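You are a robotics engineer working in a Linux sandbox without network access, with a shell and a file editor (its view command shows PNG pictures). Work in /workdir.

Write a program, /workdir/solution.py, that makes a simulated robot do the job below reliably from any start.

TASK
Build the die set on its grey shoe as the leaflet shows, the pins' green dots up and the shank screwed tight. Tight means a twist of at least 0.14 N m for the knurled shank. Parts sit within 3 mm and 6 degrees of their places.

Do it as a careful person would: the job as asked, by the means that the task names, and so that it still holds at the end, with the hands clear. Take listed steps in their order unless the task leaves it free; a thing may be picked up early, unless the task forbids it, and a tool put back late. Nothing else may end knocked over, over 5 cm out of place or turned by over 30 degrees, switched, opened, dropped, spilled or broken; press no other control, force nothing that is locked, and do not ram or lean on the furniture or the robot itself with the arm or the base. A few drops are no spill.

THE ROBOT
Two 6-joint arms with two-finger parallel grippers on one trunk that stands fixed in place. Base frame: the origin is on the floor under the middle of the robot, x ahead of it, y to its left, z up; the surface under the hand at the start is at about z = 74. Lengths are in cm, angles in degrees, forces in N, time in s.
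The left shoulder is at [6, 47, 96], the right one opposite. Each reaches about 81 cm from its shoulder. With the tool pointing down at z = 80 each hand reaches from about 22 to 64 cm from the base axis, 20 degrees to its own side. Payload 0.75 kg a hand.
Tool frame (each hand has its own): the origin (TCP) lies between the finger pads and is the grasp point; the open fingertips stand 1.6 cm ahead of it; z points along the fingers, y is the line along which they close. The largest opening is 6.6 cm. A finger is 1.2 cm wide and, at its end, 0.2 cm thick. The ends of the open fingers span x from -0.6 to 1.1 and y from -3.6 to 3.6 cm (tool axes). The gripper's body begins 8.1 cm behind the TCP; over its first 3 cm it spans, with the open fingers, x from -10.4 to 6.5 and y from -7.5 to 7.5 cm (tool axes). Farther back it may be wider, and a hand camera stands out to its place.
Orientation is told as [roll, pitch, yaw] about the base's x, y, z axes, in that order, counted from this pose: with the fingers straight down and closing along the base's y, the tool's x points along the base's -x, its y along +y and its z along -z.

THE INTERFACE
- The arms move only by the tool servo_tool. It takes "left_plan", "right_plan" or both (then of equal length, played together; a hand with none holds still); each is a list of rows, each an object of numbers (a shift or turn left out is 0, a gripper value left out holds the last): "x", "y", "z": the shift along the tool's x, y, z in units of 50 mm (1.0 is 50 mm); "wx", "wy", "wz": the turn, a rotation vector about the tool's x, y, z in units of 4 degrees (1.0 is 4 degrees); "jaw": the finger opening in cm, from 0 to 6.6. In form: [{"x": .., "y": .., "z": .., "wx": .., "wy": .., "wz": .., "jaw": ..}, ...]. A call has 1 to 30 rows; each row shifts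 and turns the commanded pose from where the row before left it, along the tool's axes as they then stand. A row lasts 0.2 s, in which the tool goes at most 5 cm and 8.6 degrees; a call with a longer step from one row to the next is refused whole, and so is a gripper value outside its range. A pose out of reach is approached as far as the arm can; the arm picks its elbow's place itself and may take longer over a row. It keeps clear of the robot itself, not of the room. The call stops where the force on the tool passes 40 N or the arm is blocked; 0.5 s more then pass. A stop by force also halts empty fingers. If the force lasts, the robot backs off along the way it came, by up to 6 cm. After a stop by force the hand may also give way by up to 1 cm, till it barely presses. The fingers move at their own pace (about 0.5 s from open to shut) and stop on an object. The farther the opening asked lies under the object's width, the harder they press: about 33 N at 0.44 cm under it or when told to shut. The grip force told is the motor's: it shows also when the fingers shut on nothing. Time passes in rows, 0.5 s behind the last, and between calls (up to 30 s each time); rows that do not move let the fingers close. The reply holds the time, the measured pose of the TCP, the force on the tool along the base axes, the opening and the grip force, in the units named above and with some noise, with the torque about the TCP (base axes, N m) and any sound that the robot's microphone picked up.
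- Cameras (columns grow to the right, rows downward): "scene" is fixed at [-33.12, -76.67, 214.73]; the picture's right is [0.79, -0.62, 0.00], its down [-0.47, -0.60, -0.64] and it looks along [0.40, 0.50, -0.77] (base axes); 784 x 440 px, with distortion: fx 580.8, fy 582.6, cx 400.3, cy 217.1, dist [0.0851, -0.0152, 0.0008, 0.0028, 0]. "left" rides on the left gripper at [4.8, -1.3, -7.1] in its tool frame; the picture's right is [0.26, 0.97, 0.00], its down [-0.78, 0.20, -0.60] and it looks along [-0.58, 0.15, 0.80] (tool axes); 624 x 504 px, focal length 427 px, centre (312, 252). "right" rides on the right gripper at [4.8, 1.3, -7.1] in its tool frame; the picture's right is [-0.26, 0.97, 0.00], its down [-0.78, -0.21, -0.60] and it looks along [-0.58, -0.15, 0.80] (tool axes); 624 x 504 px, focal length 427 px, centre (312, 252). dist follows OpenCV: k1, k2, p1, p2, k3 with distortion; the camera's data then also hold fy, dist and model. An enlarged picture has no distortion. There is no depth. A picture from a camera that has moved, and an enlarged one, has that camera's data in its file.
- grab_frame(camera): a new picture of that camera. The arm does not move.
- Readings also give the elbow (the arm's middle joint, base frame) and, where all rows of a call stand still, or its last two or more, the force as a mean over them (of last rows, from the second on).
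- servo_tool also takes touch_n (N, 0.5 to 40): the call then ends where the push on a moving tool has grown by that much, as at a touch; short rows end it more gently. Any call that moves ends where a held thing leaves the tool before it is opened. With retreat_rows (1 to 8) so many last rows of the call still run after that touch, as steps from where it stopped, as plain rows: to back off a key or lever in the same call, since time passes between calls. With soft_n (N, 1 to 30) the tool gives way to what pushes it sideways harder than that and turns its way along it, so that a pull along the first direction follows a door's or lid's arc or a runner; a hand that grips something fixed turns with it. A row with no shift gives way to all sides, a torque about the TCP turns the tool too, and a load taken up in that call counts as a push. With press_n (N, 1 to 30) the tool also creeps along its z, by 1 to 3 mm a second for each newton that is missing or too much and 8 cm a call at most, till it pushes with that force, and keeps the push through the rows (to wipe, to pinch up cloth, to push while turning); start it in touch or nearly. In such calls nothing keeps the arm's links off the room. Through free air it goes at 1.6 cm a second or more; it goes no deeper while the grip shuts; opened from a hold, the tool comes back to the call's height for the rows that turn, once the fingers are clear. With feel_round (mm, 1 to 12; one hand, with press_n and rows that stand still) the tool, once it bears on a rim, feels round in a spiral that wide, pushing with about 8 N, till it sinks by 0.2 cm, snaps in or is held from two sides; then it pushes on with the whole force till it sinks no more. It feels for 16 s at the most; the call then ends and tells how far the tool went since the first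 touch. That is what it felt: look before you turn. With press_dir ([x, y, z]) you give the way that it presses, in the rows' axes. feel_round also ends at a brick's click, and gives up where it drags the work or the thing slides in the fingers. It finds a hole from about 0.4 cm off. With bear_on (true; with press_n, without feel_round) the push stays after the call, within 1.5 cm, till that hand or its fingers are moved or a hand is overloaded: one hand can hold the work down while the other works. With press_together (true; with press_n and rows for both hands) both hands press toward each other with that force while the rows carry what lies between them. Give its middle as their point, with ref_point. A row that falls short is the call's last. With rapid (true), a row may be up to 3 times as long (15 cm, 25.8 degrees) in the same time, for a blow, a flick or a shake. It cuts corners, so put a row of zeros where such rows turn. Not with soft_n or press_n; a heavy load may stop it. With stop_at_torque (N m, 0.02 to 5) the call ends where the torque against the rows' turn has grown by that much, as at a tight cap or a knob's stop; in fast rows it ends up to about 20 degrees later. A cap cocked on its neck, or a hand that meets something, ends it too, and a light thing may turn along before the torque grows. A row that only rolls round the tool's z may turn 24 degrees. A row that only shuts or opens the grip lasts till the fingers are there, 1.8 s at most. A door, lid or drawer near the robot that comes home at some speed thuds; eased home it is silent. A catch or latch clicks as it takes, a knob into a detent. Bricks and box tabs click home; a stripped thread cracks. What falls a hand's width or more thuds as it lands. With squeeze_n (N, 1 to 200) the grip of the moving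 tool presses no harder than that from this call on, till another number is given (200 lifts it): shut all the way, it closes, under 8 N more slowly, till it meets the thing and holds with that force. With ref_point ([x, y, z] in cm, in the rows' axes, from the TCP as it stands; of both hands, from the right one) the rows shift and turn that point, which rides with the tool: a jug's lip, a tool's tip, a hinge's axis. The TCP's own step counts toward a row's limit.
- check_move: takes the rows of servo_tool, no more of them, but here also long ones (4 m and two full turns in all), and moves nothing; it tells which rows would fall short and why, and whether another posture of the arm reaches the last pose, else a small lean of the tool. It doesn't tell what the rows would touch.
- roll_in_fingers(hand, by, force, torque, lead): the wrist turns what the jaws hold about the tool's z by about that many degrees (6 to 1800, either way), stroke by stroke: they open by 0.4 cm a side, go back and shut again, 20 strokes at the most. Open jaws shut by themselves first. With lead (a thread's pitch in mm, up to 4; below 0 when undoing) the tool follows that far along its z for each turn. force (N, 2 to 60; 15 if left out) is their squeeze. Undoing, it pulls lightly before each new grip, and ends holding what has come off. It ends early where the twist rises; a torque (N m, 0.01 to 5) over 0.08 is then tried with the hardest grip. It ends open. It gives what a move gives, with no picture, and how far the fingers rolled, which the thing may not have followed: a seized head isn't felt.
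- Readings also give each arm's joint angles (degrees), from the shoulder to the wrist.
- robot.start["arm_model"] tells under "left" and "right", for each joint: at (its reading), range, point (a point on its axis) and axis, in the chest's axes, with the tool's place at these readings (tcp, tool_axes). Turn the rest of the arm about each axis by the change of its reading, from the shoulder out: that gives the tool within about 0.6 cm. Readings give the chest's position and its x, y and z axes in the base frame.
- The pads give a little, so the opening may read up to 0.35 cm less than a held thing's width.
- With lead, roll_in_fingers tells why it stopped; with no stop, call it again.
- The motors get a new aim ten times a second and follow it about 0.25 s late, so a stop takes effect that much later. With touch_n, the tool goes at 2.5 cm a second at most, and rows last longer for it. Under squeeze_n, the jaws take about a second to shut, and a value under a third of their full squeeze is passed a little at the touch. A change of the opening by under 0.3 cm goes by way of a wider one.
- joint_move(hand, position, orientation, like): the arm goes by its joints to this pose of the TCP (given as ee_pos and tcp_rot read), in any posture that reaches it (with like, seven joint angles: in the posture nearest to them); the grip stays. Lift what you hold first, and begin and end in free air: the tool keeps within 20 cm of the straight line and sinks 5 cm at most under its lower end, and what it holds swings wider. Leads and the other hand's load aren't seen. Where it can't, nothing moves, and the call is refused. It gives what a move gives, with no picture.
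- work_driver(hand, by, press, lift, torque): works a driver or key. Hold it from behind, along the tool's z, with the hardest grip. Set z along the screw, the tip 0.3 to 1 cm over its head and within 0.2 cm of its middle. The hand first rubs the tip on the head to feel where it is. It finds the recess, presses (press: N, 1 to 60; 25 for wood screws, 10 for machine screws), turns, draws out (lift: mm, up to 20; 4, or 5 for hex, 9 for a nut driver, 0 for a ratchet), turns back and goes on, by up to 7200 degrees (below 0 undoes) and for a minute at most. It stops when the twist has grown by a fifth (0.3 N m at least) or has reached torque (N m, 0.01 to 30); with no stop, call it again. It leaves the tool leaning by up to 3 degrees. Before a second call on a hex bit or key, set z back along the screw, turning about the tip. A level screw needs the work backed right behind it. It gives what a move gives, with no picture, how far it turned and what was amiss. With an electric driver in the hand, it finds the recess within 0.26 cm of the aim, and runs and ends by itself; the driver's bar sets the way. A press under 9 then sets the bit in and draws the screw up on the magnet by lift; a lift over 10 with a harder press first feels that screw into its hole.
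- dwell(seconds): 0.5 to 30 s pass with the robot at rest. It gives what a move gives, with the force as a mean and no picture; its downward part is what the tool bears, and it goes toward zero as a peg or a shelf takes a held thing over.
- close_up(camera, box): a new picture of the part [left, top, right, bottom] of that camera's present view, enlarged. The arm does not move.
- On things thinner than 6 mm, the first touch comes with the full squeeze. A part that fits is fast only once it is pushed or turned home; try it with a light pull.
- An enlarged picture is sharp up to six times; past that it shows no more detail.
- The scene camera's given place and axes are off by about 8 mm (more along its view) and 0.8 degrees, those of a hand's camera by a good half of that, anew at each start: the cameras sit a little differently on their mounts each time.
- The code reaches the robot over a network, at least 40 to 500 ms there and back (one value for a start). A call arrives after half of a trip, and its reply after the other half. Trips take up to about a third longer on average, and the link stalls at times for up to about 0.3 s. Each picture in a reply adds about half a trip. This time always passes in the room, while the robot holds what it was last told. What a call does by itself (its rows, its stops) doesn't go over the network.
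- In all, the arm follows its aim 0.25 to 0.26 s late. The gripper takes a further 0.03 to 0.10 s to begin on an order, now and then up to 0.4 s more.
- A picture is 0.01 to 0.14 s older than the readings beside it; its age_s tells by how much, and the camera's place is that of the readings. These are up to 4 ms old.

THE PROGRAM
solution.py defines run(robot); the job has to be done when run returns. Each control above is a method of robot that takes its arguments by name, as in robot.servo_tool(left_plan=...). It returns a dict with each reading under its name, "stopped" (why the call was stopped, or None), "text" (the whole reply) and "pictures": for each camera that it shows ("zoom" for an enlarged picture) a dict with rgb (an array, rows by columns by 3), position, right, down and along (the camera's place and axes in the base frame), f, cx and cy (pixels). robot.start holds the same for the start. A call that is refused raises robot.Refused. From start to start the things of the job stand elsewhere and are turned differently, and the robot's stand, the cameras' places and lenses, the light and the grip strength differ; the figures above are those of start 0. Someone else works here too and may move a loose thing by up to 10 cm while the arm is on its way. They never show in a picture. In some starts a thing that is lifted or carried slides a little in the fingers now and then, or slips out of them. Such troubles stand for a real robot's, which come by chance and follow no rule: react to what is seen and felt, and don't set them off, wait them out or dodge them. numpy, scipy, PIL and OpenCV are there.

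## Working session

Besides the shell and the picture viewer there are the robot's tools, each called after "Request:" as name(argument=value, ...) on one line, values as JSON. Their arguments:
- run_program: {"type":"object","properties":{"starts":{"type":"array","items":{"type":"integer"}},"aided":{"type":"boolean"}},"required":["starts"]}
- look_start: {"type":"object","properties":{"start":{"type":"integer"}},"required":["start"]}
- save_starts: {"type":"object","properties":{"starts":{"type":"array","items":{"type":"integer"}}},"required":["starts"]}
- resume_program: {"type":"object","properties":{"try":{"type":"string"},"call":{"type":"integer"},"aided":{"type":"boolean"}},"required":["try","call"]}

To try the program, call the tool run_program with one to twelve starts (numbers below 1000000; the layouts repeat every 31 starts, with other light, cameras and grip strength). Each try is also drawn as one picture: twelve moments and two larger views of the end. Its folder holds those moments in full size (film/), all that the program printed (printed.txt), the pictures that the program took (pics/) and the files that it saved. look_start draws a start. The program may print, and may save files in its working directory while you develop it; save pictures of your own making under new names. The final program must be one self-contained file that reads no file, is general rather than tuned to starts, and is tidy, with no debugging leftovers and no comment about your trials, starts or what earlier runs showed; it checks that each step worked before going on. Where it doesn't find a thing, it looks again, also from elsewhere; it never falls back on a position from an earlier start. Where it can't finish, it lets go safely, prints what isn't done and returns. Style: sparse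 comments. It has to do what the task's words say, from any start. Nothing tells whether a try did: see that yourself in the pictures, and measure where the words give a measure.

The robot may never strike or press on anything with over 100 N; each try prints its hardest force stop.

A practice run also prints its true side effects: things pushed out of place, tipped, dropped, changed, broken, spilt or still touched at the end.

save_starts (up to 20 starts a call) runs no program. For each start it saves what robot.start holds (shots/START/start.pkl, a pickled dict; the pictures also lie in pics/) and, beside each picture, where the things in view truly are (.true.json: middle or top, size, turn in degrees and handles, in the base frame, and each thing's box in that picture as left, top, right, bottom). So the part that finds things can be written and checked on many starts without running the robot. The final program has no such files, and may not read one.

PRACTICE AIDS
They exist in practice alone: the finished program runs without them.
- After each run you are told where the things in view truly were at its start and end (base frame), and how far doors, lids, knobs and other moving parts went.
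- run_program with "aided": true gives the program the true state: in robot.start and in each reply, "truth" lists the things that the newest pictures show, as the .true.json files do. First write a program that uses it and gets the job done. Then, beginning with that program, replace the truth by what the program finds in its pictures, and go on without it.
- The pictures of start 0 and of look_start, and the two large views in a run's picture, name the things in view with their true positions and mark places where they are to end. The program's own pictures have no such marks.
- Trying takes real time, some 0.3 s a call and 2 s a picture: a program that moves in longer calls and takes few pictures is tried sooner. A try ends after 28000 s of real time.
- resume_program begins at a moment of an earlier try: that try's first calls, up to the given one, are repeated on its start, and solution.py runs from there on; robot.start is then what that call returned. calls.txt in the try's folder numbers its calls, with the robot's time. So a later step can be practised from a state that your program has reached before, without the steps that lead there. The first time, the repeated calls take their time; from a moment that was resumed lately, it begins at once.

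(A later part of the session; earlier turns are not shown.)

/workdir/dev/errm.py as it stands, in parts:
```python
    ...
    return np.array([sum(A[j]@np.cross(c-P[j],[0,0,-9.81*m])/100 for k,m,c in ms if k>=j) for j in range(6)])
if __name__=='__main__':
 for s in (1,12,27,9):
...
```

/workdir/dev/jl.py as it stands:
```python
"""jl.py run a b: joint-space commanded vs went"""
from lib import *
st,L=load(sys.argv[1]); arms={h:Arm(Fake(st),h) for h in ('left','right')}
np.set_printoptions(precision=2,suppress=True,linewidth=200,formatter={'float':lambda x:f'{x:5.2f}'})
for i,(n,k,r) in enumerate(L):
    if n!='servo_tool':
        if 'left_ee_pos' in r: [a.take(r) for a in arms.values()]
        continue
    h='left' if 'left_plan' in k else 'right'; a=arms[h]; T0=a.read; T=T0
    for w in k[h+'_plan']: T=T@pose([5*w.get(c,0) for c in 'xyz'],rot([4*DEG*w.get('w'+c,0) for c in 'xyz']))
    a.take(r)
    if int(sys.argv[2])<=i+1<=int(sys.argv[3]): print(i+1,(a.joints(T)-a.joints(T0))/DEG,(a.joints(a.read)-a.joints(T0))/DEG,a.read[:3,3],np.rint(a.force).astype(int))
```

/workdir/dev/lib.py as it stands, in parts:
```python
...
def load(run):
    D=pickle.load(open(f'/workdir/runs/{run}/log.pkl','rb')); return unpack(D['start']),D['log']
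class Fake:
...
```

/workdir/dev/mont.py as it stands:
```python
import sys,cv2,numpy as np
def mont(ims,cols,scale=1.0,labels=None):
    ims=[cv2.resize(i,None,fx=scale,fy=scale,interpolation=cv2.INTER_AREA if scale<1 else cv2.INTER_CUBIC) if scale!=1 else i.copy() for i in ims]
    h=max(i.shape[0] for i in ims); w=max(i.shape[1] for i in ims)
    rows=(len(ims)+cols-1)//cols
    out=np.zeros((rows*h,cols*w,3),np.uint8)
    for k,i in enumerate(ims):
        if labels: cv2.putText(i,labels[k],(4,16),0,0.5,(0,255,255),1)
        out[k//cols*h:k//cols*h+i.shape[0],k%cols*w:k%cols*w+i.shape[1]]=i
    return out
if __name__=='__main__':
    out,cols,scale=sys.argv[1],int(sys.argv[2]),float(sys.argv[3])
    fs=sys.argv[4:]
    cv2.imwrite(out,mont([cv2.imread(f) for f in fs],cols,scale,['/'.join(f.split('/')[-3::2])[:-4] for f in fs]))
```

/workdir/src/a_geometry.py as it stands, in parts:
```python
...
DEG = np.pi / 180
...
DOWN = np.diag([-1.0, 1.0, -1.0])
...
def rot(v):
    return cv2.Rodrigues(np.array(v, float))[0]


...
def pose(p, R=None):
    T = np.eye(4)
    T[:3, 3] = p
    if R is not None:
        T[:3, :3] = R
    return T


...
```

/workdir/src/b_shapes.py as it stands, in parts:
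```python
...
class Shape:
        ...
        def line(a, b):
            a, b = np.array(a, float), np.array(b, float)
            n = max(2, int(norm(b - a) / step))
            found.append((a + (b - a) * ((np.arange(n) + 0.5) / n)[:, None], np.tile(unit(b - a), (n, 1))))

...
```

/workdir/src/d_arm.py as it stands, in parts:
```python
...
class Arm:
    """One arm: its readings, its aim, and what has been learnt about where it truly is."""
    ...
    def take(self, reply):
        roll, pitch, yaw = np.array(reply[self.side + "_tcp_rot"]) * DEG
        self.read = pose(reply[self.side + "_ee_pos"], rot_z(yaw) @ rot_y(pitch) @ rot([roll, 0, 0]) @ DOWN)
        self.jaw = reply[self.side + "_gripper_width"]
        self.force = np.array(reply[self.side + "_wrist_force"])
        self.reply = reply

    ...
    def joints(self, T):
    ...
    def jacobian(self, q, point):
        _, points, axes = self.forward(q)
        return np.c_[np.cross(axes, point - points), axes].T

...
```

```bash
cd /workdir && sed 's/array//g; s/  */ /g' runs/011_start47/dbg.txt | grep -v ' PIC ' | cut -c1-170
```

```text
[23] missing [] [('spring', ([44.04, 33.77])), ('bush', ([54.63, 33.91])), ('pin', ([58.6 , 19.64])), ('shoe', ([39.79, 15.05])), ('plate', ([51.09, 17.36])), ('bush', ([
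[23] ===== button left 0
[33] at grasp [ 0.02 0.02 -0.09 -0.28 0.04 -0.05]
[34] grasped button 2.84 33.0 [-0.08 0.02 -0.11 -0.26 0.26 0.06]
[36] grip 2.84 [ 0.04 0. 0.11 0.34 -0.15 -0.06] [ 0.04 -0.01 0.04 0.24 0.75 -0.06]
[38] grip change [-0.01 0. -0.02 0.02 -0.16 -0. ]
[41] (([-0.08, -0.09, 3.4 ]), ([0.21, 0.1 ]), ([ 5., -4., -6.]), 2.84)
[42] grip change [ 0.01 -0.01 -0.02 0.06 0.13 -0. ] (([-0.07, -0.06, 3.42]), ([0.29, 0.22]), ([ 5., -4., -6.]), 2.84)
[51] entry (([-0.04, 0.03, 2.62]), ([ 0.16, -0.07]), ([-1., 0., 1.]), 2.84)
[52] down 2.2 (([-0.01, -0.06, 2.2 ]), ([0.07, 0.28]), ([-1., 1., 2.]), 2.84)
[53] down 1.8 (([-0.01, -0.01, 1.87]), ([0.15, 0.21]), ([-1., 1., 3.]), 2.84)
[54] down 1.4 (([0.01, 0.06, 1.64]), ([-0.04, -0.15]), ([-2., 2., 12.]), 2.84)
[55] down 1.0 (([0.04, 0.08, 1.6 ]), ([-0.17, -0.3 ]), ([-9., 7., 17.]), 2.84)
[56] seated? (([0.01, 0.06, 1.63]), ([-1.04, -1.52]), ([-9., 7., 17.]), 2.84) ([41.8, 15.5, 76.6], [75.6, 77.6], 0, -58.0, 'shoe', [40.1, 15.5, 75.2], -90.0)
[57] open (([0.07, 0.05, 1.64]), ([-1.19, -1.53]), ([ 2., -1., -1.]), 4.64)
[59] TRUE ([41.8, 15.5, 76.6], [75.6, 77.6], 0, -58.0, 'shoe', [40.1, 15.5, 75.2], -90.0)
[59] ===== post left 16
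[71] at grasp [-0. 0.06 0.08 0.09 0.16 0.09]
[72] grasped post 1.66 33.3 [ 0.01 0.02 0.12 -0.01 0.13 0.09]
[74] grip 1.66 [-0.02 0. -0.12 0.09 0.04 -0.12] [ 0.01 -0. -0.19 0.12 -0.7 -0.13]
[76] grip change [ 0. -0. -0.01 -0.06 -0.2 0.01]
[79] (([ 0.03, -0.09, 3.45]), ([ 0.12, -0.04]), ([ 6., -6., -6.]), 1.66)
[80] grip change [ 0.01 -0. -0.02 -0.04 0.08 0. ] (([ 0.02, -0.08, 3.48]), ([0.25, 0.04]), ([ 6., -6., -6.]), 1.66)
[92] entry (([-0.06, 0.04, 2.66]), ([ 0.38, -0.45]), ([-3., 2., 2.]), 1.66)
[93] down 2.2 (([0.06, 0.12, 2.45]), ([-0.02, -0.41]), ([-5., 4., 5.]), 1.66)
[94] down 1.8 (([0.21, 0.21, 2.36]), ([-0.65, -0.43]), ([-6., 5., 15.]), 1.66)
[95] down 1.4 (([0.11, 0.16, 1.49]), ([-0.33, -0.18]), ([-6., 6., 13.]), 1.66)
[96] down 1.0 (([0.12, 0.12, 1.32]), ([-0.4 , -0.24]), ([-4., 4., 20.]), 1.66)
[97] seated? (([ 0.02, -0.02, 1.48]), ([0.12, 0.02]), ([-4., 4., 20.]), 1.66) ([37.0, 15.5, 77.1], [75.4, 78.8], 2, -67.0, 'shoe', [40.1, 15.5, 75.2], -90.0)
[98] open (([ 0.06, -0.06, 1.44]), ([0.2 , 0.08]), ([-1., 0., 0.]), 3.35)
[100] TRUE ([37.0, 15.5, 77.1], [75.4, 78.7], 0, -67.0, 'shoe', [40.1, 15.5, 75.2], -90.0)
[100] ===== pin left 4
[110] at grasp [ 0.07 0.02 0.12 0.22 -0.02 0.08]
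[111] grasped pin 2.12 33.3 [ 0.07 0.01 0.15 0.07 -0.28 -0.03]
[113] grip 2.12 [-0.09 0. -0.15 -0.19 -0.21 0.04] [-0.13 0.07 -0.25 -0.72 -0.39 0.06]
[115] grip change [-0. -0. 0. 0.04 0.03 -0. ]
[118] (([-0.04, 0.08, 3.57]), ([-0.11, -0.01]), ([ 10., -10., -6.]), 2.12)
[119] grip change [-0. -0. -0. 0.07 -0.04 -0.01] (([-0.03, 0.08, 3.58]), ([-0.23, -0.03]), ([ 10., -10., -6.]), 2.12)
[121] entry (([-0.03, 0.01, 2.92]), ([-0.19, -0.24]), ([-5., 6., -0.]), 2.12)
[122] down 2.2 (([ 0.06, -0.01, 2.42]), ([-0.09, -0.04]), ([-4., 6., 2.]), 2.12)
[123] down 1.8 (([-0.06, -0.04, 1.5 ]), ([0.23, 0.36]), ([-7., 7., -0.]), 2.12)
[124] down 1.4 (([-0.03, -0.02, 1.46]), ([0.17, 0.29]), ([ 2., -1., -0.]), 2.12)
[125] down 1.0 (([0.04, 0.06, 1.07]), ([-0.13, -0.31]), ([ 1., -0., 1.]), 2.12)
[126] down 0.6 (([0.02, 0. , 0.59]), ([-0.03, -0.11]), ([-4., 6., 1.]), 2.12)
[127] down 0.6 (([0.02, 0. , 0.54]), ([-0.03, -0.11]), ([-4., 6., -0.]), 2.12)
[128] down 0.2 (([0.04, 0.04, 0.54]), ([-0.03, -0.11]), ([-9., 10., 4.]), 2.12)
[129] seated? (([0.03, 0.02, 0.54]), ([-0.24, -0.02]), ([-9., 10., 4.]), 2.12) ([41.8, 9.9, 78.1], [74.5, 81.7], 0, 148.0, 'shoe', [40.1, 15.5, 75.2], -90.0)
[130] open (([0.09, 0.06, 0.55]), ([-0.4 , -0.14]), ([ 4., -3., 0.]), 3.82)
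[132] TRUE ([41.8, 9.9, 78.1], [74.5, 81.7], 0, 148.0, 'shoe', [40.1, 15.5, 75.2], -90.0)
[132] ===== pin left 0
[141] at grasp [0.04 0.02 0.15 0.11 0.01 0.2 ]
[142] grasped pin 2.12 32.9 [-0. 0.06 0.16 0.4 0.12 -0. ]
[144] grip 2.12 [ 0.09 0. -0.17 -0.17 0.38 0. ] [ 0.06 0.03 -0.2 -0.32 0.08 0.01]
[146] grip change [-0.01 0. -0. -0.02 -0.06 0. ]
[153] (([0.11, 0.09, 3.4 ]), ([-0.46, -0.31]), ([ 7., -5., -5.]), 2.12)
[154] grip change [ 0.01 -0.01 0.01 0.09 0.16 -0. ] (([0.11, 0.11, 3.41]), ([-0.36, -0.15]), ([ 7., -5., -5.]), 2.12)
[166] entry (([0. , 0.09, 2.5 ]), ([ 0.06, -0.26]), ([ 3., -2., 3.]), 2.12)
[167] down 2.2 (([0. , 0.01, 2.31]), ([-0.08, 0.01]), ([ 1., -0., 2.]), 2.12)
[168] down 1.8 (([-0.03, -0.04, 1.85]), ([-0.04, 0.09]), ([-2., 2., 1.]), 2.12)
[169] down 1.4 (([-0.03, -0.01, 1.34]), ([-0.1 , 0.01]), ([ 1., -0., 2.]), 2.12)
[170] down 1.0 (([-0.06, -0.03, 0.91]), ([0.04, 0.16]), ([-5., 3., 0.]), 2.12)
[171] down 0.6 (([-0.04, -0.01, 0.72]), ([0.04, 0.17]), ([-0., 1., 3.]), 2.12)
[172] down 0.6 (([-0.02, 0. , 0.59]), ([0.11, 0.1 ]), ([-0., 2., 4.]), 2.12)
[173] down 0.2 (([-0.01, 0.03, 0.58]), ([0.04, 0.03]), ([-4., 3., 12.]), 2.12)
[174] seated? (([-0. , -0.02, 0.57]), ([0.16, 0.33]), ([-4., 3., 12.]), 2.12) ([41.8, 21.1, 78.1], [74.5, 81.7], 0, 175.0, 'shoe', [40.1, 15.5, 75.2], -90.0)
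[175] open (([-0.04, -0.09, 0.58]), ([0.29, 0.48]), ([-4., 2., -0.]), 3.82)
[177] TRUE ([41.8, 21.1, 78.1], [74.5, 81.7], 0, 175.0, 'shoe', [40.1, 15.5, 75.2], -90.0)
[177] ===== spring left 0
[192] at grasp [ 0.07 0.04 0.1 -0.29 -0.26 0.06]
[193] grasped spring 3.2 32.7 [ 0.05 -0. 0.11 -0.43 -0.22 0.17]
[195] grip 3.2 [-0.05 0. -0.1 0.02 -0.48 -0.17] [-0.09 -0. -0.11 0.04 -0.96 -0.16]
[197] grip change [-0. 0. 0. -0.02 -0.02 -0. ]
[199] (([ 0.04, -0.12, 8.59]), ([-0.14, 0. ]), ([-1., 1., 1.]), 3.2)
[200] grip change [-0. -0. 0. 0.05 -0.05 0. ] (([ 0.07, -0.1 , 8.58]), ([-0.29, -0.02]), ([-1., 1., 1.]), 3.2)
[208] entry (([-0.02, -0.04, 8.04]), ([0.17, 0.21]), ([ 4., -3., -1.]), 3.2)
[209] down 7.4 (([-0.14, -0.11, 7.49]), ([0.15, 0.07]), ([ 1., -2., 2.]), 3.2)
[210] down 7.0 (([-0.08, 0.03, 6.96]), ([ 0.21, -0.01]), ([-7., 7., 1.]), 3.2)
[211] down 6.6 (([0.04, 0.1 , 6.63]), ([-0.19, -0.31]), ([ 1., -1., 3.]), 3.2)
[212] down 6.2 (([-0.1 , -0.19, 6.01]), ([0.2 , 0.49]), ([-8., 8., 0.]), 3.2)
[213] down 5.8 (([-0.04, 0.02, 5.87]), ([0.07, 0.01]), ([-1., 2., 2.]), 3.2)
[214] down 2.6 (([0.12, 0.11, 2.82]), ([-0.19, -0.3 ]), ([-0., -0., 3.]), 3.2)
[215] down 2.2 (([0.14, 0.12, 2.49]), ([-0.12, -0.24]), ([-1., 1., 8.]), 3.17)
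[216] seated? (([0.1 , 0.1 , 2.51]), ([-0.03, -0.1 ]), ([-1., 1., 8.]), 3.17) ([41.9, 9.8, 77.6], [76.5, 78.7], 0, -9.0, 'shoe', [40.1, 15.5, 75.2], -90.0)
[217] open (([0.13, 0.12, 2.47]), ([-0.11, -0.16]), ([ 4., -4., -0.]), 4.97)
[219] TRUE ([41.9, 9.8, 77.6], [76.5, 78.7], 0, -9.0, 'shoe', [40.1, 15.5, 75.2], -90.0)
[219] ===== spring left 0
[229] at grasp [ 0.06 -0.03 0.07 -0.08 -0.17 0.03]
[230] grasped spring 3.24 32.9 [ 0.03 -0.02 0.06 -0.04 -0.08 -0.07]
[232] grip 3.24 [-0.04 0. -0.06 0.01 -0.09 0.07] [-0.03 0. -0.06 -0.03 -0.59 0.07]
[234] grip change [-0. 0. -0. -0.12 0.09 -0. ]
[237] (([ 0. , -0.11, 8.7 ]), ([0.03, 0.23]), ([ 9., -7., -4.]), 3.24)
[238] grip change [-0. -0. 0. 0.06 -0.01 0. ] (([ 0.02, -0.1 , 8.71]), ([-0.02, 0.26]), ([ 9., -7., -4.]), 3.24)
[246] entry (([-0.01, 0.01, 8.08]), ([0.34, 0.21]), ([-5., 4., -1.]), 3.24)
[247] down 7.4 (([0.12, 0.15, 7.71]), ([-0.28, -0.17]), ([ 1., -1., 7.]), 3.24)
[248] down 7.0 (([0.21, 0.26, 7.39]), ([-0.74, -0.84]), ([ 2., -1., 10.]), 3.24)
[249] down 6.6 (([-0.01, -0.05, 6.39]), ([ 0.13, -0.14]), ([ 1., -1., 5.]), 3.24)
[250] down 6.2 (([-0.05, -0.12, 5.97]), ([0.4, 0.3]), ([-2., 2., 3.]), 3.24)
[251] down 5.8 (([-0. , -0.04, 5.75]), ([-0.1 , 0.48]), ([ 1., -0., 3.]), 3.24)
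[252] down 2.6 (([0. , 0.02, 2.76]), ([0.04, 0.08]), ([ 1., -1., 4.]), 3.24)
[253] down 2.2 (([0.05, 0.11, 2.54]), ([-0.15, -0.28]), ([ 0., 1., 10.]), 3.24)
[254] seated? (([0.01, 0.05, 2.56]), ([1.03, 1.16]), ([ 0., 1., 10.]), 3.24) ([41.9, 21.0, 77.7], [76.5, 78.9], 3, 107.0, 'shoe', [40.1, 15.5, 75.2], -90.0)
[255] open (([-0.04, -0. , 2.55]), ([1.16, 1.31]), ([-2., 2., -0.]), 5.04)
[257] TRUE ([41.9, 21.1, 77.6], [76.5, 78.7], 0, 107.0, 'shoe', [40.1, 15.5, 75.2], -90.0)
[257] ===== bush left 0
[264] at grasp [ 0.04 0.04 -0.02 -0.04 0.08 0.15]
[265] grasped bush 2.88 33.4 [ 0.06 0.03 0.03 -0.07 -0.01 0.05]
[267] grip 2.88 [-0.04 0. -0.03 0.07 -0.04 -0.05] [-0.03 -0.01 -0.09 0.04 -1.19 -0.05]
[269] grip change [ 0.01 -0. -0.02 -0.02 0.05 -0. ]
[272] (([-0.08, 0.02, 8.77]), ([-0.12, -0.11]), ([ 9., -10., -3.]), 2.88)
[273] grip change [-0. 0. 0. -0.02 -0.14 -0. ] (([-0.06, 0.04, 8.78]), ([-0.25, -0.3 ]), ([ 9., -10., -3.]), 2.88)
[283] entry (([0.01, 0.04, 8.13]), ([ 0.19, -0.2 ]), ([-3., 5., -3.]), 2.88)
[284] down 7.4 (([0.17, 0.15, 7.79]), ([-0.51, -0.62]), ([ 1., -1., 7.]), 2.88)
[285] down 7.0 (([0.17, 0.16, 7.63]), ([-0.27, -0.43]), ([-6., 6., 10.]), 2.88)
[286] down 6.6 (([0.31, 0.26, 7.42]), ([-0.96, -0.85]), ([ 2., -1., 18.]), 2.88)
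[287] down 6.2 (([0.23, 0.23, 7. ]), ([-0.72, -0.66]), ([-2., 1., 26.]), 2.88)
[288] down 5.8 (([0.25, 0.24, 6.93]), ([-0.8 , -0.73]), ([-3., 3., 33.]), 2.88)
[289] STOPPED stopped in row 4 (left hand): the force on the tool passed its limit at 40 N (the readings are from after the stop); the commanded pose is now the measured 
[289] down 4.8 (([0.32, 0.27, 6.91]), ([-0.96, -0.85]), ([ 6., -5., 4.]), 2.88)
[290] down 4.4 (([0.34, 0.34, 6.86]), ([-0.99, -1.13]), ([-16., 17., 27.]), 2.88)
[291] seated? (([0.33, 0.28, 6.88]), ([-1.02, -1.21]), ([-16., 17., 27.]), 2.88) ([42.1, 9.6, 82.0], [80.5, 83.5], 13, 141.0, 'shoe', [40.1, 15.5, 75.2], -90.0)
[292] open (([ 0.01, -0.03, 4.49]), ([0.19, 0.01]), ([ 1., -0., 4.]), 4.57)
[294] TRUE ([41.8, 9.9, 79.7], [78.7, 80.7], 0, 136.0, 'shoe', [40.1, 15.5, 75.2], -90.0)
[294] ===== bush left 0
[324] at grasp [-0.03 -0.04 -2.47 -0.67 -0.38 0.17]
[325] grasped bush 0.0 23.4 [-0.07 -0.04 -2.45 -0.58 -0.34 -0.32]
[327] grip 0.0 [-0.06 0. 2.45 -0.01 -0.67 0.32] [ 0.33 -0.02 2.53 0.19 2.25 0.3 ]
[329] grip change [-0. 0. -0. -0. -0. 0.]
[331] (([-0.13, 0.03, 8.56]), ([0.33, 0.22]), ([ 1., -1., 2.]), 0.0)
[332] grip change [ 0. 0. -0. -0. 0. 0.] (([-0.09, 0.05, 8.56]), ([0.34, 0.21]), ([ 1., -1., 2.]), 0.0)
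[333] entry (([0.02, 0.01, 8.08]), ([-0.13, -0.04]), ([ 1., -0., 3.]), 0.0)
[334] down 7.4 (([-0.02, -0.05, 7.38]), ([-0.07, 0.04]), ([0., 1., 2.]), 0.0)
[335] down 7.0 (([0.01, 0.02, 7.13]), ([-0.13, -0.04]), ([1., 0., 4.]), 0.0)
[336] down 6.6 (([0.04, 0.07, 6.52]), ([-0.2 , -0.11]), ([ 1., -1., 3.]), 0.0)
[337] down 6.2 (([-0.21, 0.01, 6.09]), ([0.55, 0.16]), ([-2., 1., 2.]), 0.0)
[338] down 5.8 (([0.03, 0.04, 5.85]), ([ 0. , -0.02]), ([2., 1., 3.]), 0.0)
[339] down 4.8 (([0.06, 0.06, 4.9 ]), ([-0.07, -0.09]), ([1., 1., 4.]), 0.0)
[340] down 4.4 (([ 0.11, -0.09, 4.32]), ([-0.22, 0.04]), ([ 2., -1., 3.]), 0.0)
[341] seated? (([ 0.1 , -0.06, 4.36]), ([-0.24, 0.16]), ([ 2., -1., 3.]), 0.0) ([41.8, 9.9, 79.7], [78.7, 80.7], 0, 136.0, 'shoe', [40.1, 15.5, 75.2], -90.0)
[342] open (([ 0.17, -0.19, 4.29]), ([-0.25, 0.3 ]), ([0., 1., 4.]), 4.64)
[344] TRUE ([41.8, 9.9, 79.7], [78.7, 80.7], 0, 136.0, 'shoe', [40.1, 15.5, 75.2], -90.0)
[344] ===== plate left 0
[366] at grasp [ 0.01 0.01 -0.2 -0.25 -0.53 0.12]
[367] grasped plate 4.97 32.7 [ 0. -0. -0.19 -0.25 -0.53 0.12]
[369] grip 4.97 [-0.02 0. 0.19 -0.46 -0.37 -0.12] [-0.1 0.04 0.21 -0.58 -1.17 -0.21]
[371] grip change [-0.02 0.01 0.02 0.01 -0.07 -0.11]
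[373] (([0.02, 0.01, 8.6 ]), ([-0.24, -0.17]), ([-1., 0., 0.]), 4.97)
[374] grip change [-0. 0. 0. -0.2 0.02 -0.01] (([0.03, 0.03, 8.6 ]), ([-0.29, -0.36]), ([-1., 0., 0.]), 4.97)
[376] entry (([-0.03, -0.01, 7.85]), ([0.13, 0.12]), ([-4., 4., -5.]), 4.97)
[377] down 7.4 (([0.1 , 0.13, 7.59]), ([-0.4 , -0.45]), ([ 1., -1., 0.]), 4.97)
[379] entry (([-0.01, -0.02, 6.89]), ([0.04, 0.13]), ([-4., 3., -0.]), 4.97)
[380] down 6.4 (([0.09, 0.16, 6.54]), ([-0.3 , -0.35]), ([-2., 2., -0.]), 4.97)
[381] down 6.0 (([0.02, 0.03, 6.08]), ([0.12, 0.03]), ([-0., 1., 1.]), 4.97)
[382] down 5.6 (([0.02, 0.06, 5.56]), ([0.12, 0.03]), ([ 2., -2., 1.]), 4.97)
[383] down 5.2 (([ 0.04, -0.03, 5.19]), ([-0.28, -0.05]), ([ 2., -2., 1.]), 4.97)
[384] down 4.8 (([0.06, 0.02, 5.16]), ([-0.38, -0.15]), ([-4., 5., 4.]), 4.97)
[385] seated? (([0.05, 0.01, 5.17]), ([-0.46, -0.1 ]), ([-4., 5., 4.]), 4.97) ([41.8, 15.6, 80.5], [79.3, 81.6], 0, -90.0, 'shoe', [40.1, 15.5, 75.2], -90.0)
[386] open (([0.04, 0.05, 5.19]), ([-0.37, -0.2 ]), ([ 3., -2., 0.]), 6.55)
[388] TRUE ([41.8, 15.6, 80.2], [78.6, 81.9], 3, -90.0, 'shoe', [40.1, 15.5, 75.2], -90.0)
[388] ===== punch left 16
[402] at grasp [-0.04 -0.01 -0.17 0.19 0.1 -0.35]
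[403] grasped punch 1.66 33.6 [-0.01 -0.02 -0.31 0.09 -0.1 -0.33]
[405] grip 1.66 [ 0.08 0. 0.3 -0.04 0.01 0.35] [ 0.07 -0.01 0.14 0.17 -0.19 0.29]
[407] grip change [ 0. -0.02 -0.03 0.17 -0.22 -0.05]
[410] (([0.07, 0.02, 8.52]), ([-0.26, 0.15]), ([-2., 2., 2.]), 1.66)
[411] grip change [ 0.03 0. -0.02 -0.03 0.26 0.01] (([ 0.07, -0.02, 8.56]), ([-0.1 , 0.35]), ([-2., 2., 2.]), 1.66)
[418] entry (([ 0.02, -0.03, 7.82]), ([ 0.05, -0.05]), ([ 5., -6., -4.]), 1.66)
[419] down 7.2 (([0.2 , 0.35, 7.77]), ([-0.61, -1.07]), ([ 2., -1., 2.]), 1.66)
[420] down 6.8 (([0.23, 0.25, 7.49]), ([-0.83, -0.47]), ([-3., 3., 9.]), 1.66)
[421] down 6.4 (([0.45, 0.55, 7.5 ]), ([-0.88, -1.36]), ([-4., 5., 16.]), 1.66)
[422] down 6.0 (([0.57, 0.64, 7.04]), ([-1.09, -1.45]), ([ 2., -1., 25.]), 1.66)
[423] down 5.6 (([0.14, 0.21, 6.36]), ([-0.64, -0.51]), ([-1., 1., 32.]), 1.66)
[424] STOPPED stopped in row 7 (left hand): the force on the tool passed its limit at 44 N (the readings are from after the stop); the commanded pose is now the measured 
[424] down 3.86 (([-0.73, -0.92, 3.12]), ([1.38, 1.84]), ([-1., 2., 5.]), 1.3)
[425] down 3.46 (([-0.26, -0.17, 3.42]), ([0.36, 0.35]), ([-7., 6., 1.]), 1.22)
[426] seated? (([-0.31, -0.17, 3.36]), ([0.31, 0.34]), ([-7., 6., 1.]), 1.22) ([41.8, 15.6, 82.4], [79.8, 85.1], 14, 19.0, 'shoe', [40.1, 15.5, 75.2], -90.0)
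[427] open (([-0.27, -0.13, 3.39]), ([0.24, 0.26]), ([-1., 1., 1.]), 3.46)
[429] TRUE ([42.0, 15.4, 80.1], [77.6, 82.7], 3, 20.0, 'shoe', [40.1, 15.5, 75.2], -90.0)
[429] ===== shank left 32
[437] at grasp [-0.03 0.03 -0.1 0.3 -0.21 -0.21]
[438] grasped shank 3.53 33.2 [ 0. 0.04 -0.09 0.3 -0.21 -0.21]
[440] grip 3.53 [ 0.08 0. 0.06 -0.17 0.15 0.36] [ 0.03 0. -0.02 -0.25 -1.63 0.4 ]
[442] grip change [-0.01 0. -0.02 -0.09 -0.53 0.05]
[444] (([ 0.15, -0.01, 9.77]), ([-0.06, 0.02]), ([ 1., -2., 1.]), 3.53)
[445] grip change [ 0. -0. -0.01 -0.01 -0.03 0. ] (([0.17, 0.02, 9.79]), ([-0.06, -0.06]), ([ 1., -2., 1.]), 3.53)
[456] entry (([ 0.02, -0.03, 8.89]), ([0.14, 0.03]), ([-0., 2., -1.]), 3.53)
[457] down 8.4 (([-0.03, -0.14, 8.4 ]), ([-0. , 0.28]), ([ 1., -1., 3.]), 3.53)
[458] down 8.0 (([ 0.05, -0.09, 7.99]), ([-0.07, 0.21]), ([0., 0., 2.]), 3.53)
[459] down 7.6 (([-0.08, 0.11, 7.59]), ([ 0.38, -0.19]), ([ 1., -0., 3.]), 3.53)
[460] down 7.2 (([-0.02, 0.1 , 7.23]), ([-0.08, -0.05]), ([-1., 0., 5.]), 3.56)
[461] down 6.8 (([-0.05, 0.16, 7.18]), ([-0.55, -0.17]), ([-3., 4., 10.]), 3.53)
[462] seated? (([-0.04, 0.13, 7.2 ]), ([-0.53, 0.43]), ([-3., 4., 10.]), 3.53) ([42.0, 15.5, 83.6], [81.0, 86.1], 3, -45.0, 'shoe', [40.1, 15.5, 75.2], -90.0)
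[463] open (([-0.12, 0.11, 7.17]), ([-0.57, 0.7 ]), ([-2., 2., -0.]), 5.26)
[465] TRUE ([42.1, 15.6, 83.5], [81.0, 86.1], 3, -44.0, 'shoe', [40.1, 15.5, 75.2], -90.0)
```

View /workdir/runs/011_start47/film.png

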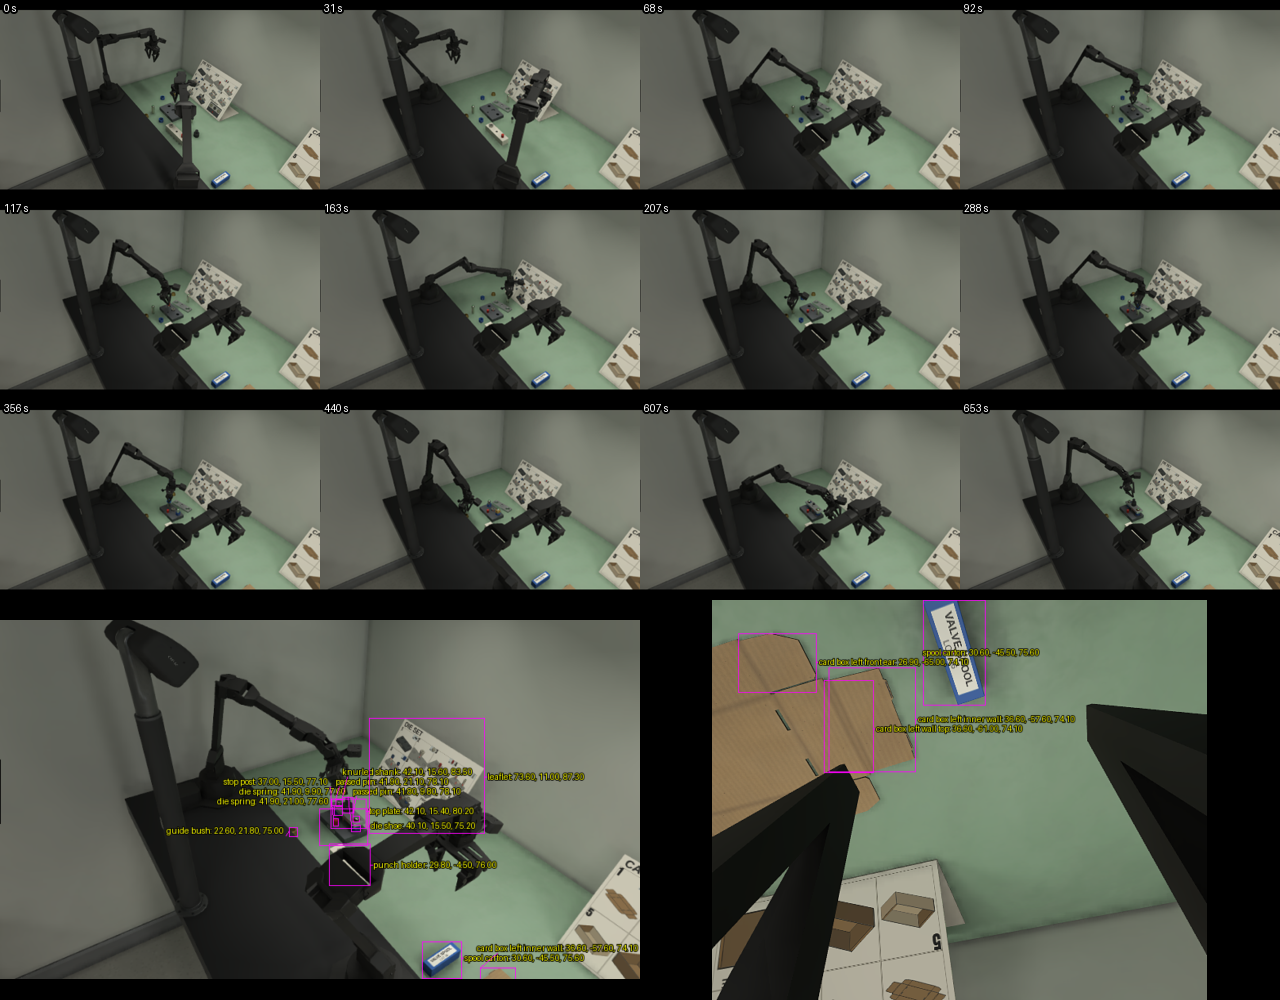

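```bash
cd /workdir && cat > dev/tx.py <<'EOF'
from lib import *
st,L=load(sys.argv[1])
for i in map(int,sys.argv[2:]):
    n,k,r=L[i-1]; t=r['text']; print(i,n,{a:b for a,b in k.items() if 'plan' not in a},'|',' '.join(l for l in t.splitlines() if not l.startswith(('left_','right_','chest','clock')))[:700])
EOF
cat > dev/ov.py <<'EOF'
"""ov.py run cols scale calls..."""
from lib import *
cv2.imwrite('v/a.png',mont([cv2.imread(f'runs/{sys.argv[1]}/o/{int(i):04d}.jpg') for i in sys.argv[4:]],int(sys.argv[2]),float(sys.argv[3])))
EOF
python3 dev/tx.py 011_start47 289 295 300 324; python3 dev/jl.py 011_start47 295 304;  grep ' PIC ' runs/011_start47/dbg.txt | sed -n '50,58p' | cut -c1-200; python3 dev/ov.py 011_start47 3 .5 273 291 299 411 426 465
```

```text
289 servo_tool {} | left joints allow a turn about the tool's z of: [170.0, -180.0] stops so far: 1, the hardest at 40 N stopped in row 4 (left hand): the force on the tool passed its limit at 40 N (the readings are from after the stop); the commanded pose is now the measured one
295 servo_tool {} | left joints allow a turn about the tool's z of: [170.0, -180.0] stops so far: 1, the hardest at 40 N
300 grab_frame {'camera': 'left'} | taken
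324 servo_tool {} | left hand out of reach, approached as far as the arm can: row 1 (row 1: the arm would meet the robot's body; short by 0.8 cm and 0.0 degrees) left joints allow a turn about the tool's z of: [170.0, -180.0] stops so far: 1, the hardest at 40 N
295 [-10.25 -32.66 64.29 -0.28 -35.11 -0.12] [-10.33 -34.50 64.20  0.39 -35.48 -0.68] [23.30 21.45 84.55] [ 0 -1  4]
297 [-0.15 10.83  1.67 -0.54 -9.31  0.17] [ 0.09  9.36  1.16 -0.23 -7.89  0.27] [23.06 21.80 79.12] [0 1 3]
298 [-0.24  0.33  0.76  0.03 -1.49 -0.57] [-0.01  0.09  0.01  0.02 -0.00 -0.02] [23.04 21.83 79.07] [-1  1  3]
299 [-0.24  0.24  0.74  0.01 -1.49 -0.25] [-0.02 -0.01  0.01 -0.00 -0.01 -0.01] [23.03 21.83 79.07] [0 1 3]
301 [-0.13  3.40  0.89 -0.11 -4.75 -0.10] [-0.05 -0.00  0.04 -0.00 -0.04 -0.04] [23.00 21.83 79.06] [-1  1  3]
302 [-0.08  3.40  0.85 -0.09 -4.71 -0.06] [-0.01  0.04 -0.04  0.02  0.10 -0.02] [22.99 21.84 79.05] [-1  1  2]
303 [-0.07  3.36  0.89 -0.11 -4.81 -0.04] [ 0.01  0.01  0.02  0.00 -0.03  0.01] [22.99 21.85 79.04] [-1  1  2]
304 [-0.08  3.35  0.87 -0.11 -4.78 -0.05] [-0.02 -0.01  0.01 -0.00 -0.01 -0.01] [22.98 21.85 79.04] [-1  2  2]
[257] PIC left 0.4s shoe:0.80/0.99 plate:0.82/0.92 spring:0.65/0.78 bush:0.89/0.95 pin:0.78/0.96 post:0.89/0.93 button:0.79/0.81 | absent []
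[259] PIC left 0.2s bush:0.84/0.84 | absent []
[262] PIC left 0.1s bush:0.86/0.92 | absent []
[267] PIC left 0.1s bush:0.81/0.95 | absent []
[269] PIC left 0.4s shoe:0.75/1.00 plate:0.87/0.85 spring:0.40/0.46 bush:0.83/0.95 pin:0.67/0.91 button:0.98/0.96 | absent []
[273] PIC left 0.3s shoe:0.76/1.00 plate:0.87/0.89 spring:0.58/0.54 bush:0.82/0.98 button:0.95/0.91 | absent []
[291] PIC left 0.3s shoe:0.75/0.90 plate:0.90/0.96 spring:0.57/0.66 bush:0.59/0.60 button:0.93/0.92 | absent []
[294] PIC left 0.2s shoe:0.83/1.00 plate:0.84/0.89 bush:0.82/0.75 punch:0.71/0.84 pin:0.89/0.97 button:0.95/0.89 | absent []
[296] PIC left 0.3s shoe:0.91/0.98 holder:0.85/0.56 spring:0.87/0.53 bush:0.76/0.87 bush:0.90/0.81 shank:0.97/1.00 punch:0.81/0.92 post:0.90/0.83 | absent [][ WARN:0@0.041] global loadsave.cpp:275 findDecoder imread_('runs/011_start47/o/0299.jpg'): can't open/read file: check file path/integrity
Traceback (most recent call last):
  File "/workdir/dev/ov.py", line 3, in <module>
    cv2.imwrite('v/a.png',mont([cv2.imread(f'runs/{sys.argv[1]}/o/{int(i):04d}.jpg') for i in sys.argv[4:]],int(sys.argv[2]),float(sys.argv[3])))
                          ~~~~^^^^^^^^^^^^^^^^^^^^^^^^^^^^^^^^^^^^^^^^^^^^^^^^^^^^^^^^^^^^^^^^^^^^^^^^^^^^^^^^^^^^^^^^^^^^^^^^^^^^^^^^^^^^^^^^^^
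  File "/workdir/dev/mont.py", line 3, in mont
    ims=[cv2.resize(i,None,fx=scale,fy=scale,interpolation=cv2.INTER_AREA if scale<1 else cv2.INTER_CUBIC) if scale!=1 else i.copy() for i in ims]
         ~~~~~~~~~~^^^^^^^^^^^^^^^^^^^^^^^^^^^^^^^^^^^^^^^^^^^^^^^^^^^^^^^^^^^^^^^^^^^^^^^^^^^^^^^^^^^^^^^
cv2.error: OpenCV(4.12.0) /io/opencv/modules/imgproc/src/resize.cpp:4208: error: (-215:Assertion failed) !ssize.empty() in function 'resize'
```

```bash
cd /workdir && python3 dev/ov.py 011_start47 3 .55 273 291 300 411 426 465
```

```text
(no output)
```

View /workdir/v/a.png

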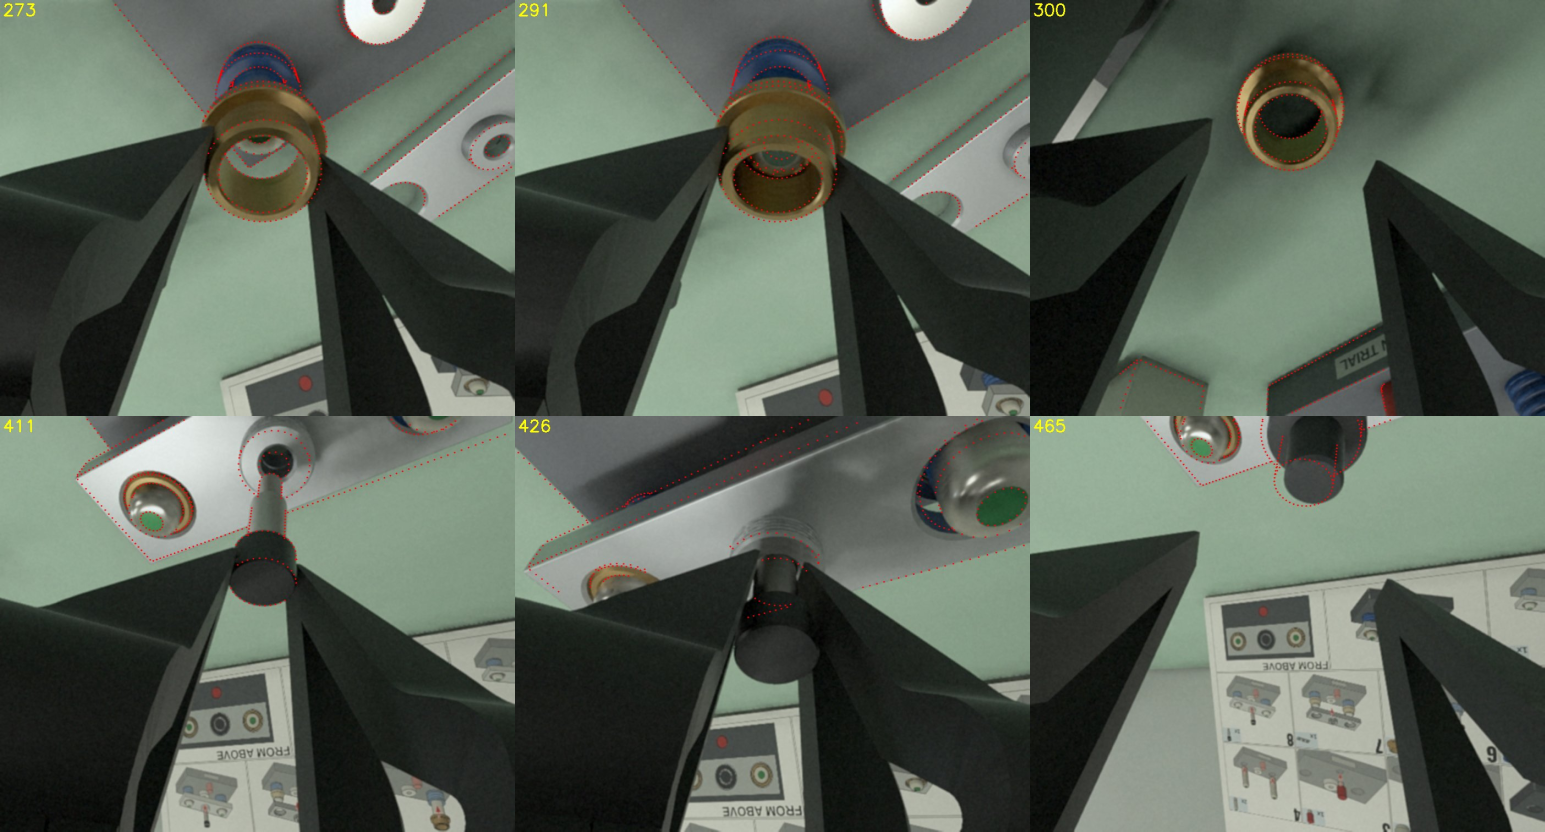

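```bash
cd /workdir && cat > dev/fr.py <<'EOF'
from lib import *
def series(run,h='left',upto=9999):
    st,L=load(run); a=Arm(Fake(st),h); C=pose(a.read[:3,3],DOWN); out=[]
    for i,(n,k,r) in enumerate(L[:upto]):
        if n!='servo_tool' or h+'_plan' not in k: continue
        for w in k[h+'_plan']: C=C@pose([5*w.get(c,0) for c in 'xyz'],rot([4*DEG*w.get('w'+c,0) for c in 'xyz']))
        a.take(r); q=a.joints(a.read); J=a.jacobian(q,a.read[:3,3]); J[:3]/=100
        tau=-J.T@np.r_[a.force,r[h+'_torque']]
        out.append(np.r_[i+1,a.joints(C)/DEG,q/DEG,tau,r['clock']])
    return np.array(out)
def plot(ax,W=420,H=300):
    ims=[]
    for x,y,t in ax:
        im=np.full((H,W,3),255,np.uint8); x0,x1,y0,y1=x.min(),x.max(),y.min(),y.max()
        f=lambda a,b:(int(20+(a-x0)/(x1-x0)*(W-40)),int(H-20-(b-y0)/(y1-y0)*(H-50)))
        cv2.line(im,f(0,y0),f(0,y1),(200,200,200)); cv2.line(im,f(x0,0),f(x1,0),(200,200,200))
        for i,(a,b) in enumerate(zip(x,y)): cv2.circle(im,f(a,b),2,(255-255*i//len(x),0,255*i//len(x)),-1)
        cv2.putText(im,f'{t} x {x0:.2f}..{x1:.2f} y {y0:.2f}..{y1:.2f}',(5,15),0,.45,(0,0,0)); ims.append(im)
    return ims
if __name__=='__main__':
    S=series('011_start47',upto=286); c,q,t=S[:,1:7],S[:,7:13],S[:,13:19]
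    cv2.imwrite('v/a.png',mont(plot([(c[:,j]-q[:,j],t[:,j],f'j{j}') for j in range(6)]),3,1))
EOF
python3 dev/fr.py
```

```text
(no output)
```

View /workdir/v/a.png

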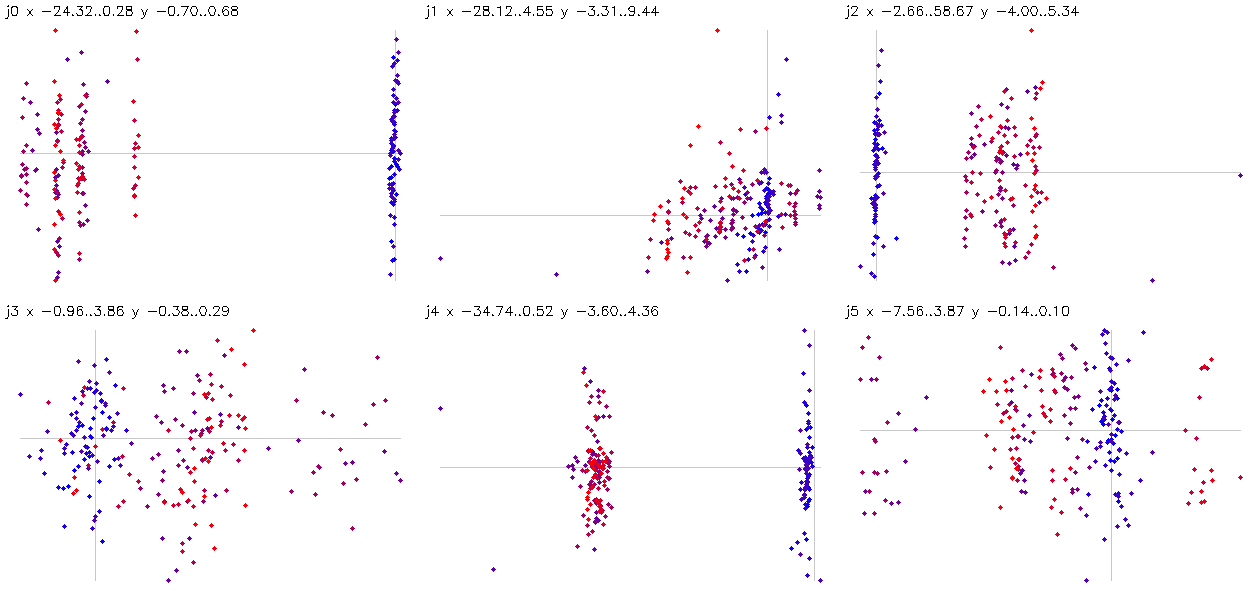

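```bash
cd /workdir && cat > dev/fr2.py <<'EOF'
from fr import *
def steps(run):
    st,L=load(run); A={h:Arm(Fake(st),h) for h in ('left','right')}; out=[]
    def tq(a):
        q=a.joints(a.read); J=a.jacobian(q,a.read[:3,3]); J[:3]/=100
        return -J.T@np.r_[a.force,a.reply[a.side+'_torque']]
    for i,(n,k,r) in enumerate(L):
        if n!='servo_tool':
            if 'left_ee_pos' in r: [a.take(r) for a in A.values()]
            continue
        h='left' if 'left_plan' in k else 'right'; a=A[h]; C=a.read; q0=a.joints(C); t0=tq(a); w0=np.r_[a.force,a.reply[h+'_torque']]
        for w in k[h+'_plan']: C=C@pose([5*w.get(c,0) for c in 'xyz'],rot([4*DEG*w.get('w'+c,0) for c in 'xyz']))
        [b.take(r) for b in A.values()]
        if 'out of reach' in r['text'] or r['stopped']:
            if i<290: print(i+1,[l for l in r['text'].splitlines() if 'reach' in l])
            continue
        out.append(np.r_[i+1,(a.joints(C)-q0)/DEG,(a.joints(a.read)-q0)/DEG,t0,tq(a),w0,a.force,a.reply[h+'_torque']])
    return np.array(out)
if __name__=='__main__':
    S=np.vstack([steps(r) for r in ('010_start62','010_start63','011_start47')]); S=S[(abs(S[:,1:7]).max(1)<3)&(S[:,27]<5)&(S[:,33]<5)]
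    c,q,t0,t1=S[:,1:7],S[:,7:13],S[:,13:19],S[:,19:25]
    cv2.imwrite('v/a.png',mont(plot([(c[:,j]-q[:,j],t1[:,j]-t0[:,j],f'j{j}') for j in range(6)]),3,1))
    print(np.linalg.lstsq(c-q,t1-t0,rcond=None)[0].T); print(S[20:30,31:37])
EOF
python3 dev/fr2.py
```

```text
58 ['right hand out of reach, approached as far as the arm can: row 5 (row 5: joint 5 at its end (1 is at the shoulder); short by 1.6 cm and 0.0 degrees)']
62 ['right hand out of reach, approached as far as the arm can: row 5 (row 5: joint 5 at its end (1 is at the shoulder); short by 2.4 cm and 0.0 degrees)']
2 ['right hand out of reach, approached as far as the arm can: row 2 (row 2: the arm is stretched; short by 0.8 cm and 0.0 degrees)']
20 ['right hand out of reach, approached as far as the arm can: row 5 (row 5: joint 5 at its end (1 is at the shoulder); short by 1.3 cm and 0.0 degrees)']
114 ['left hand out of reach, approached as far as the arm can: row 3 (row 3: the arm is stretched; short by 1.5 cm and 0.0 degrees)']
289 []
[[ 0.507 -0.015  0.015  0.011 -0.007 -0.08 ]
 [-0.417  1.214  2.438 -0.159  1.282 -0.102]
 [-1.194 -0.68   4.435 -0.06   3.478 -0.031]
 [-0.013 -0.     0.039  0.211  0.017  0.078]
 [-0.876 -1.106  2.334 -0.071  2.231 -0.079]
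 [-0.09   0.004  0.012  0.096  0.004  0.057]]
[[-2.6   2.1   0.2  -0.07 -0.25 -0.01]
 [-1.2  -0.2   1.5  -0.15 -0.17 -0.03]
 [ 0.7  -0.4   2.8  -0.04 -0.03  0.01]
 [-1.6   1.5   1.1  -0.07 -0.25 -0.04]
 [-2.5   1.7   1.6  -0.03  0.12  0.05]
 [ 1.8  -1.    2.3   0.22  0.13 -0.06]
 [ 2.7  -0.7   0.9  -0.06  0.08  0.  ]
 [ 1.4  -1.1   1.1  -0.04 -0.12 -0.04]
 [-1.6   0.9   1.7  -0.06 -0.14 -0.05]
 [-3.    2.    2.1   0.18  0.1  -0.06]]
```

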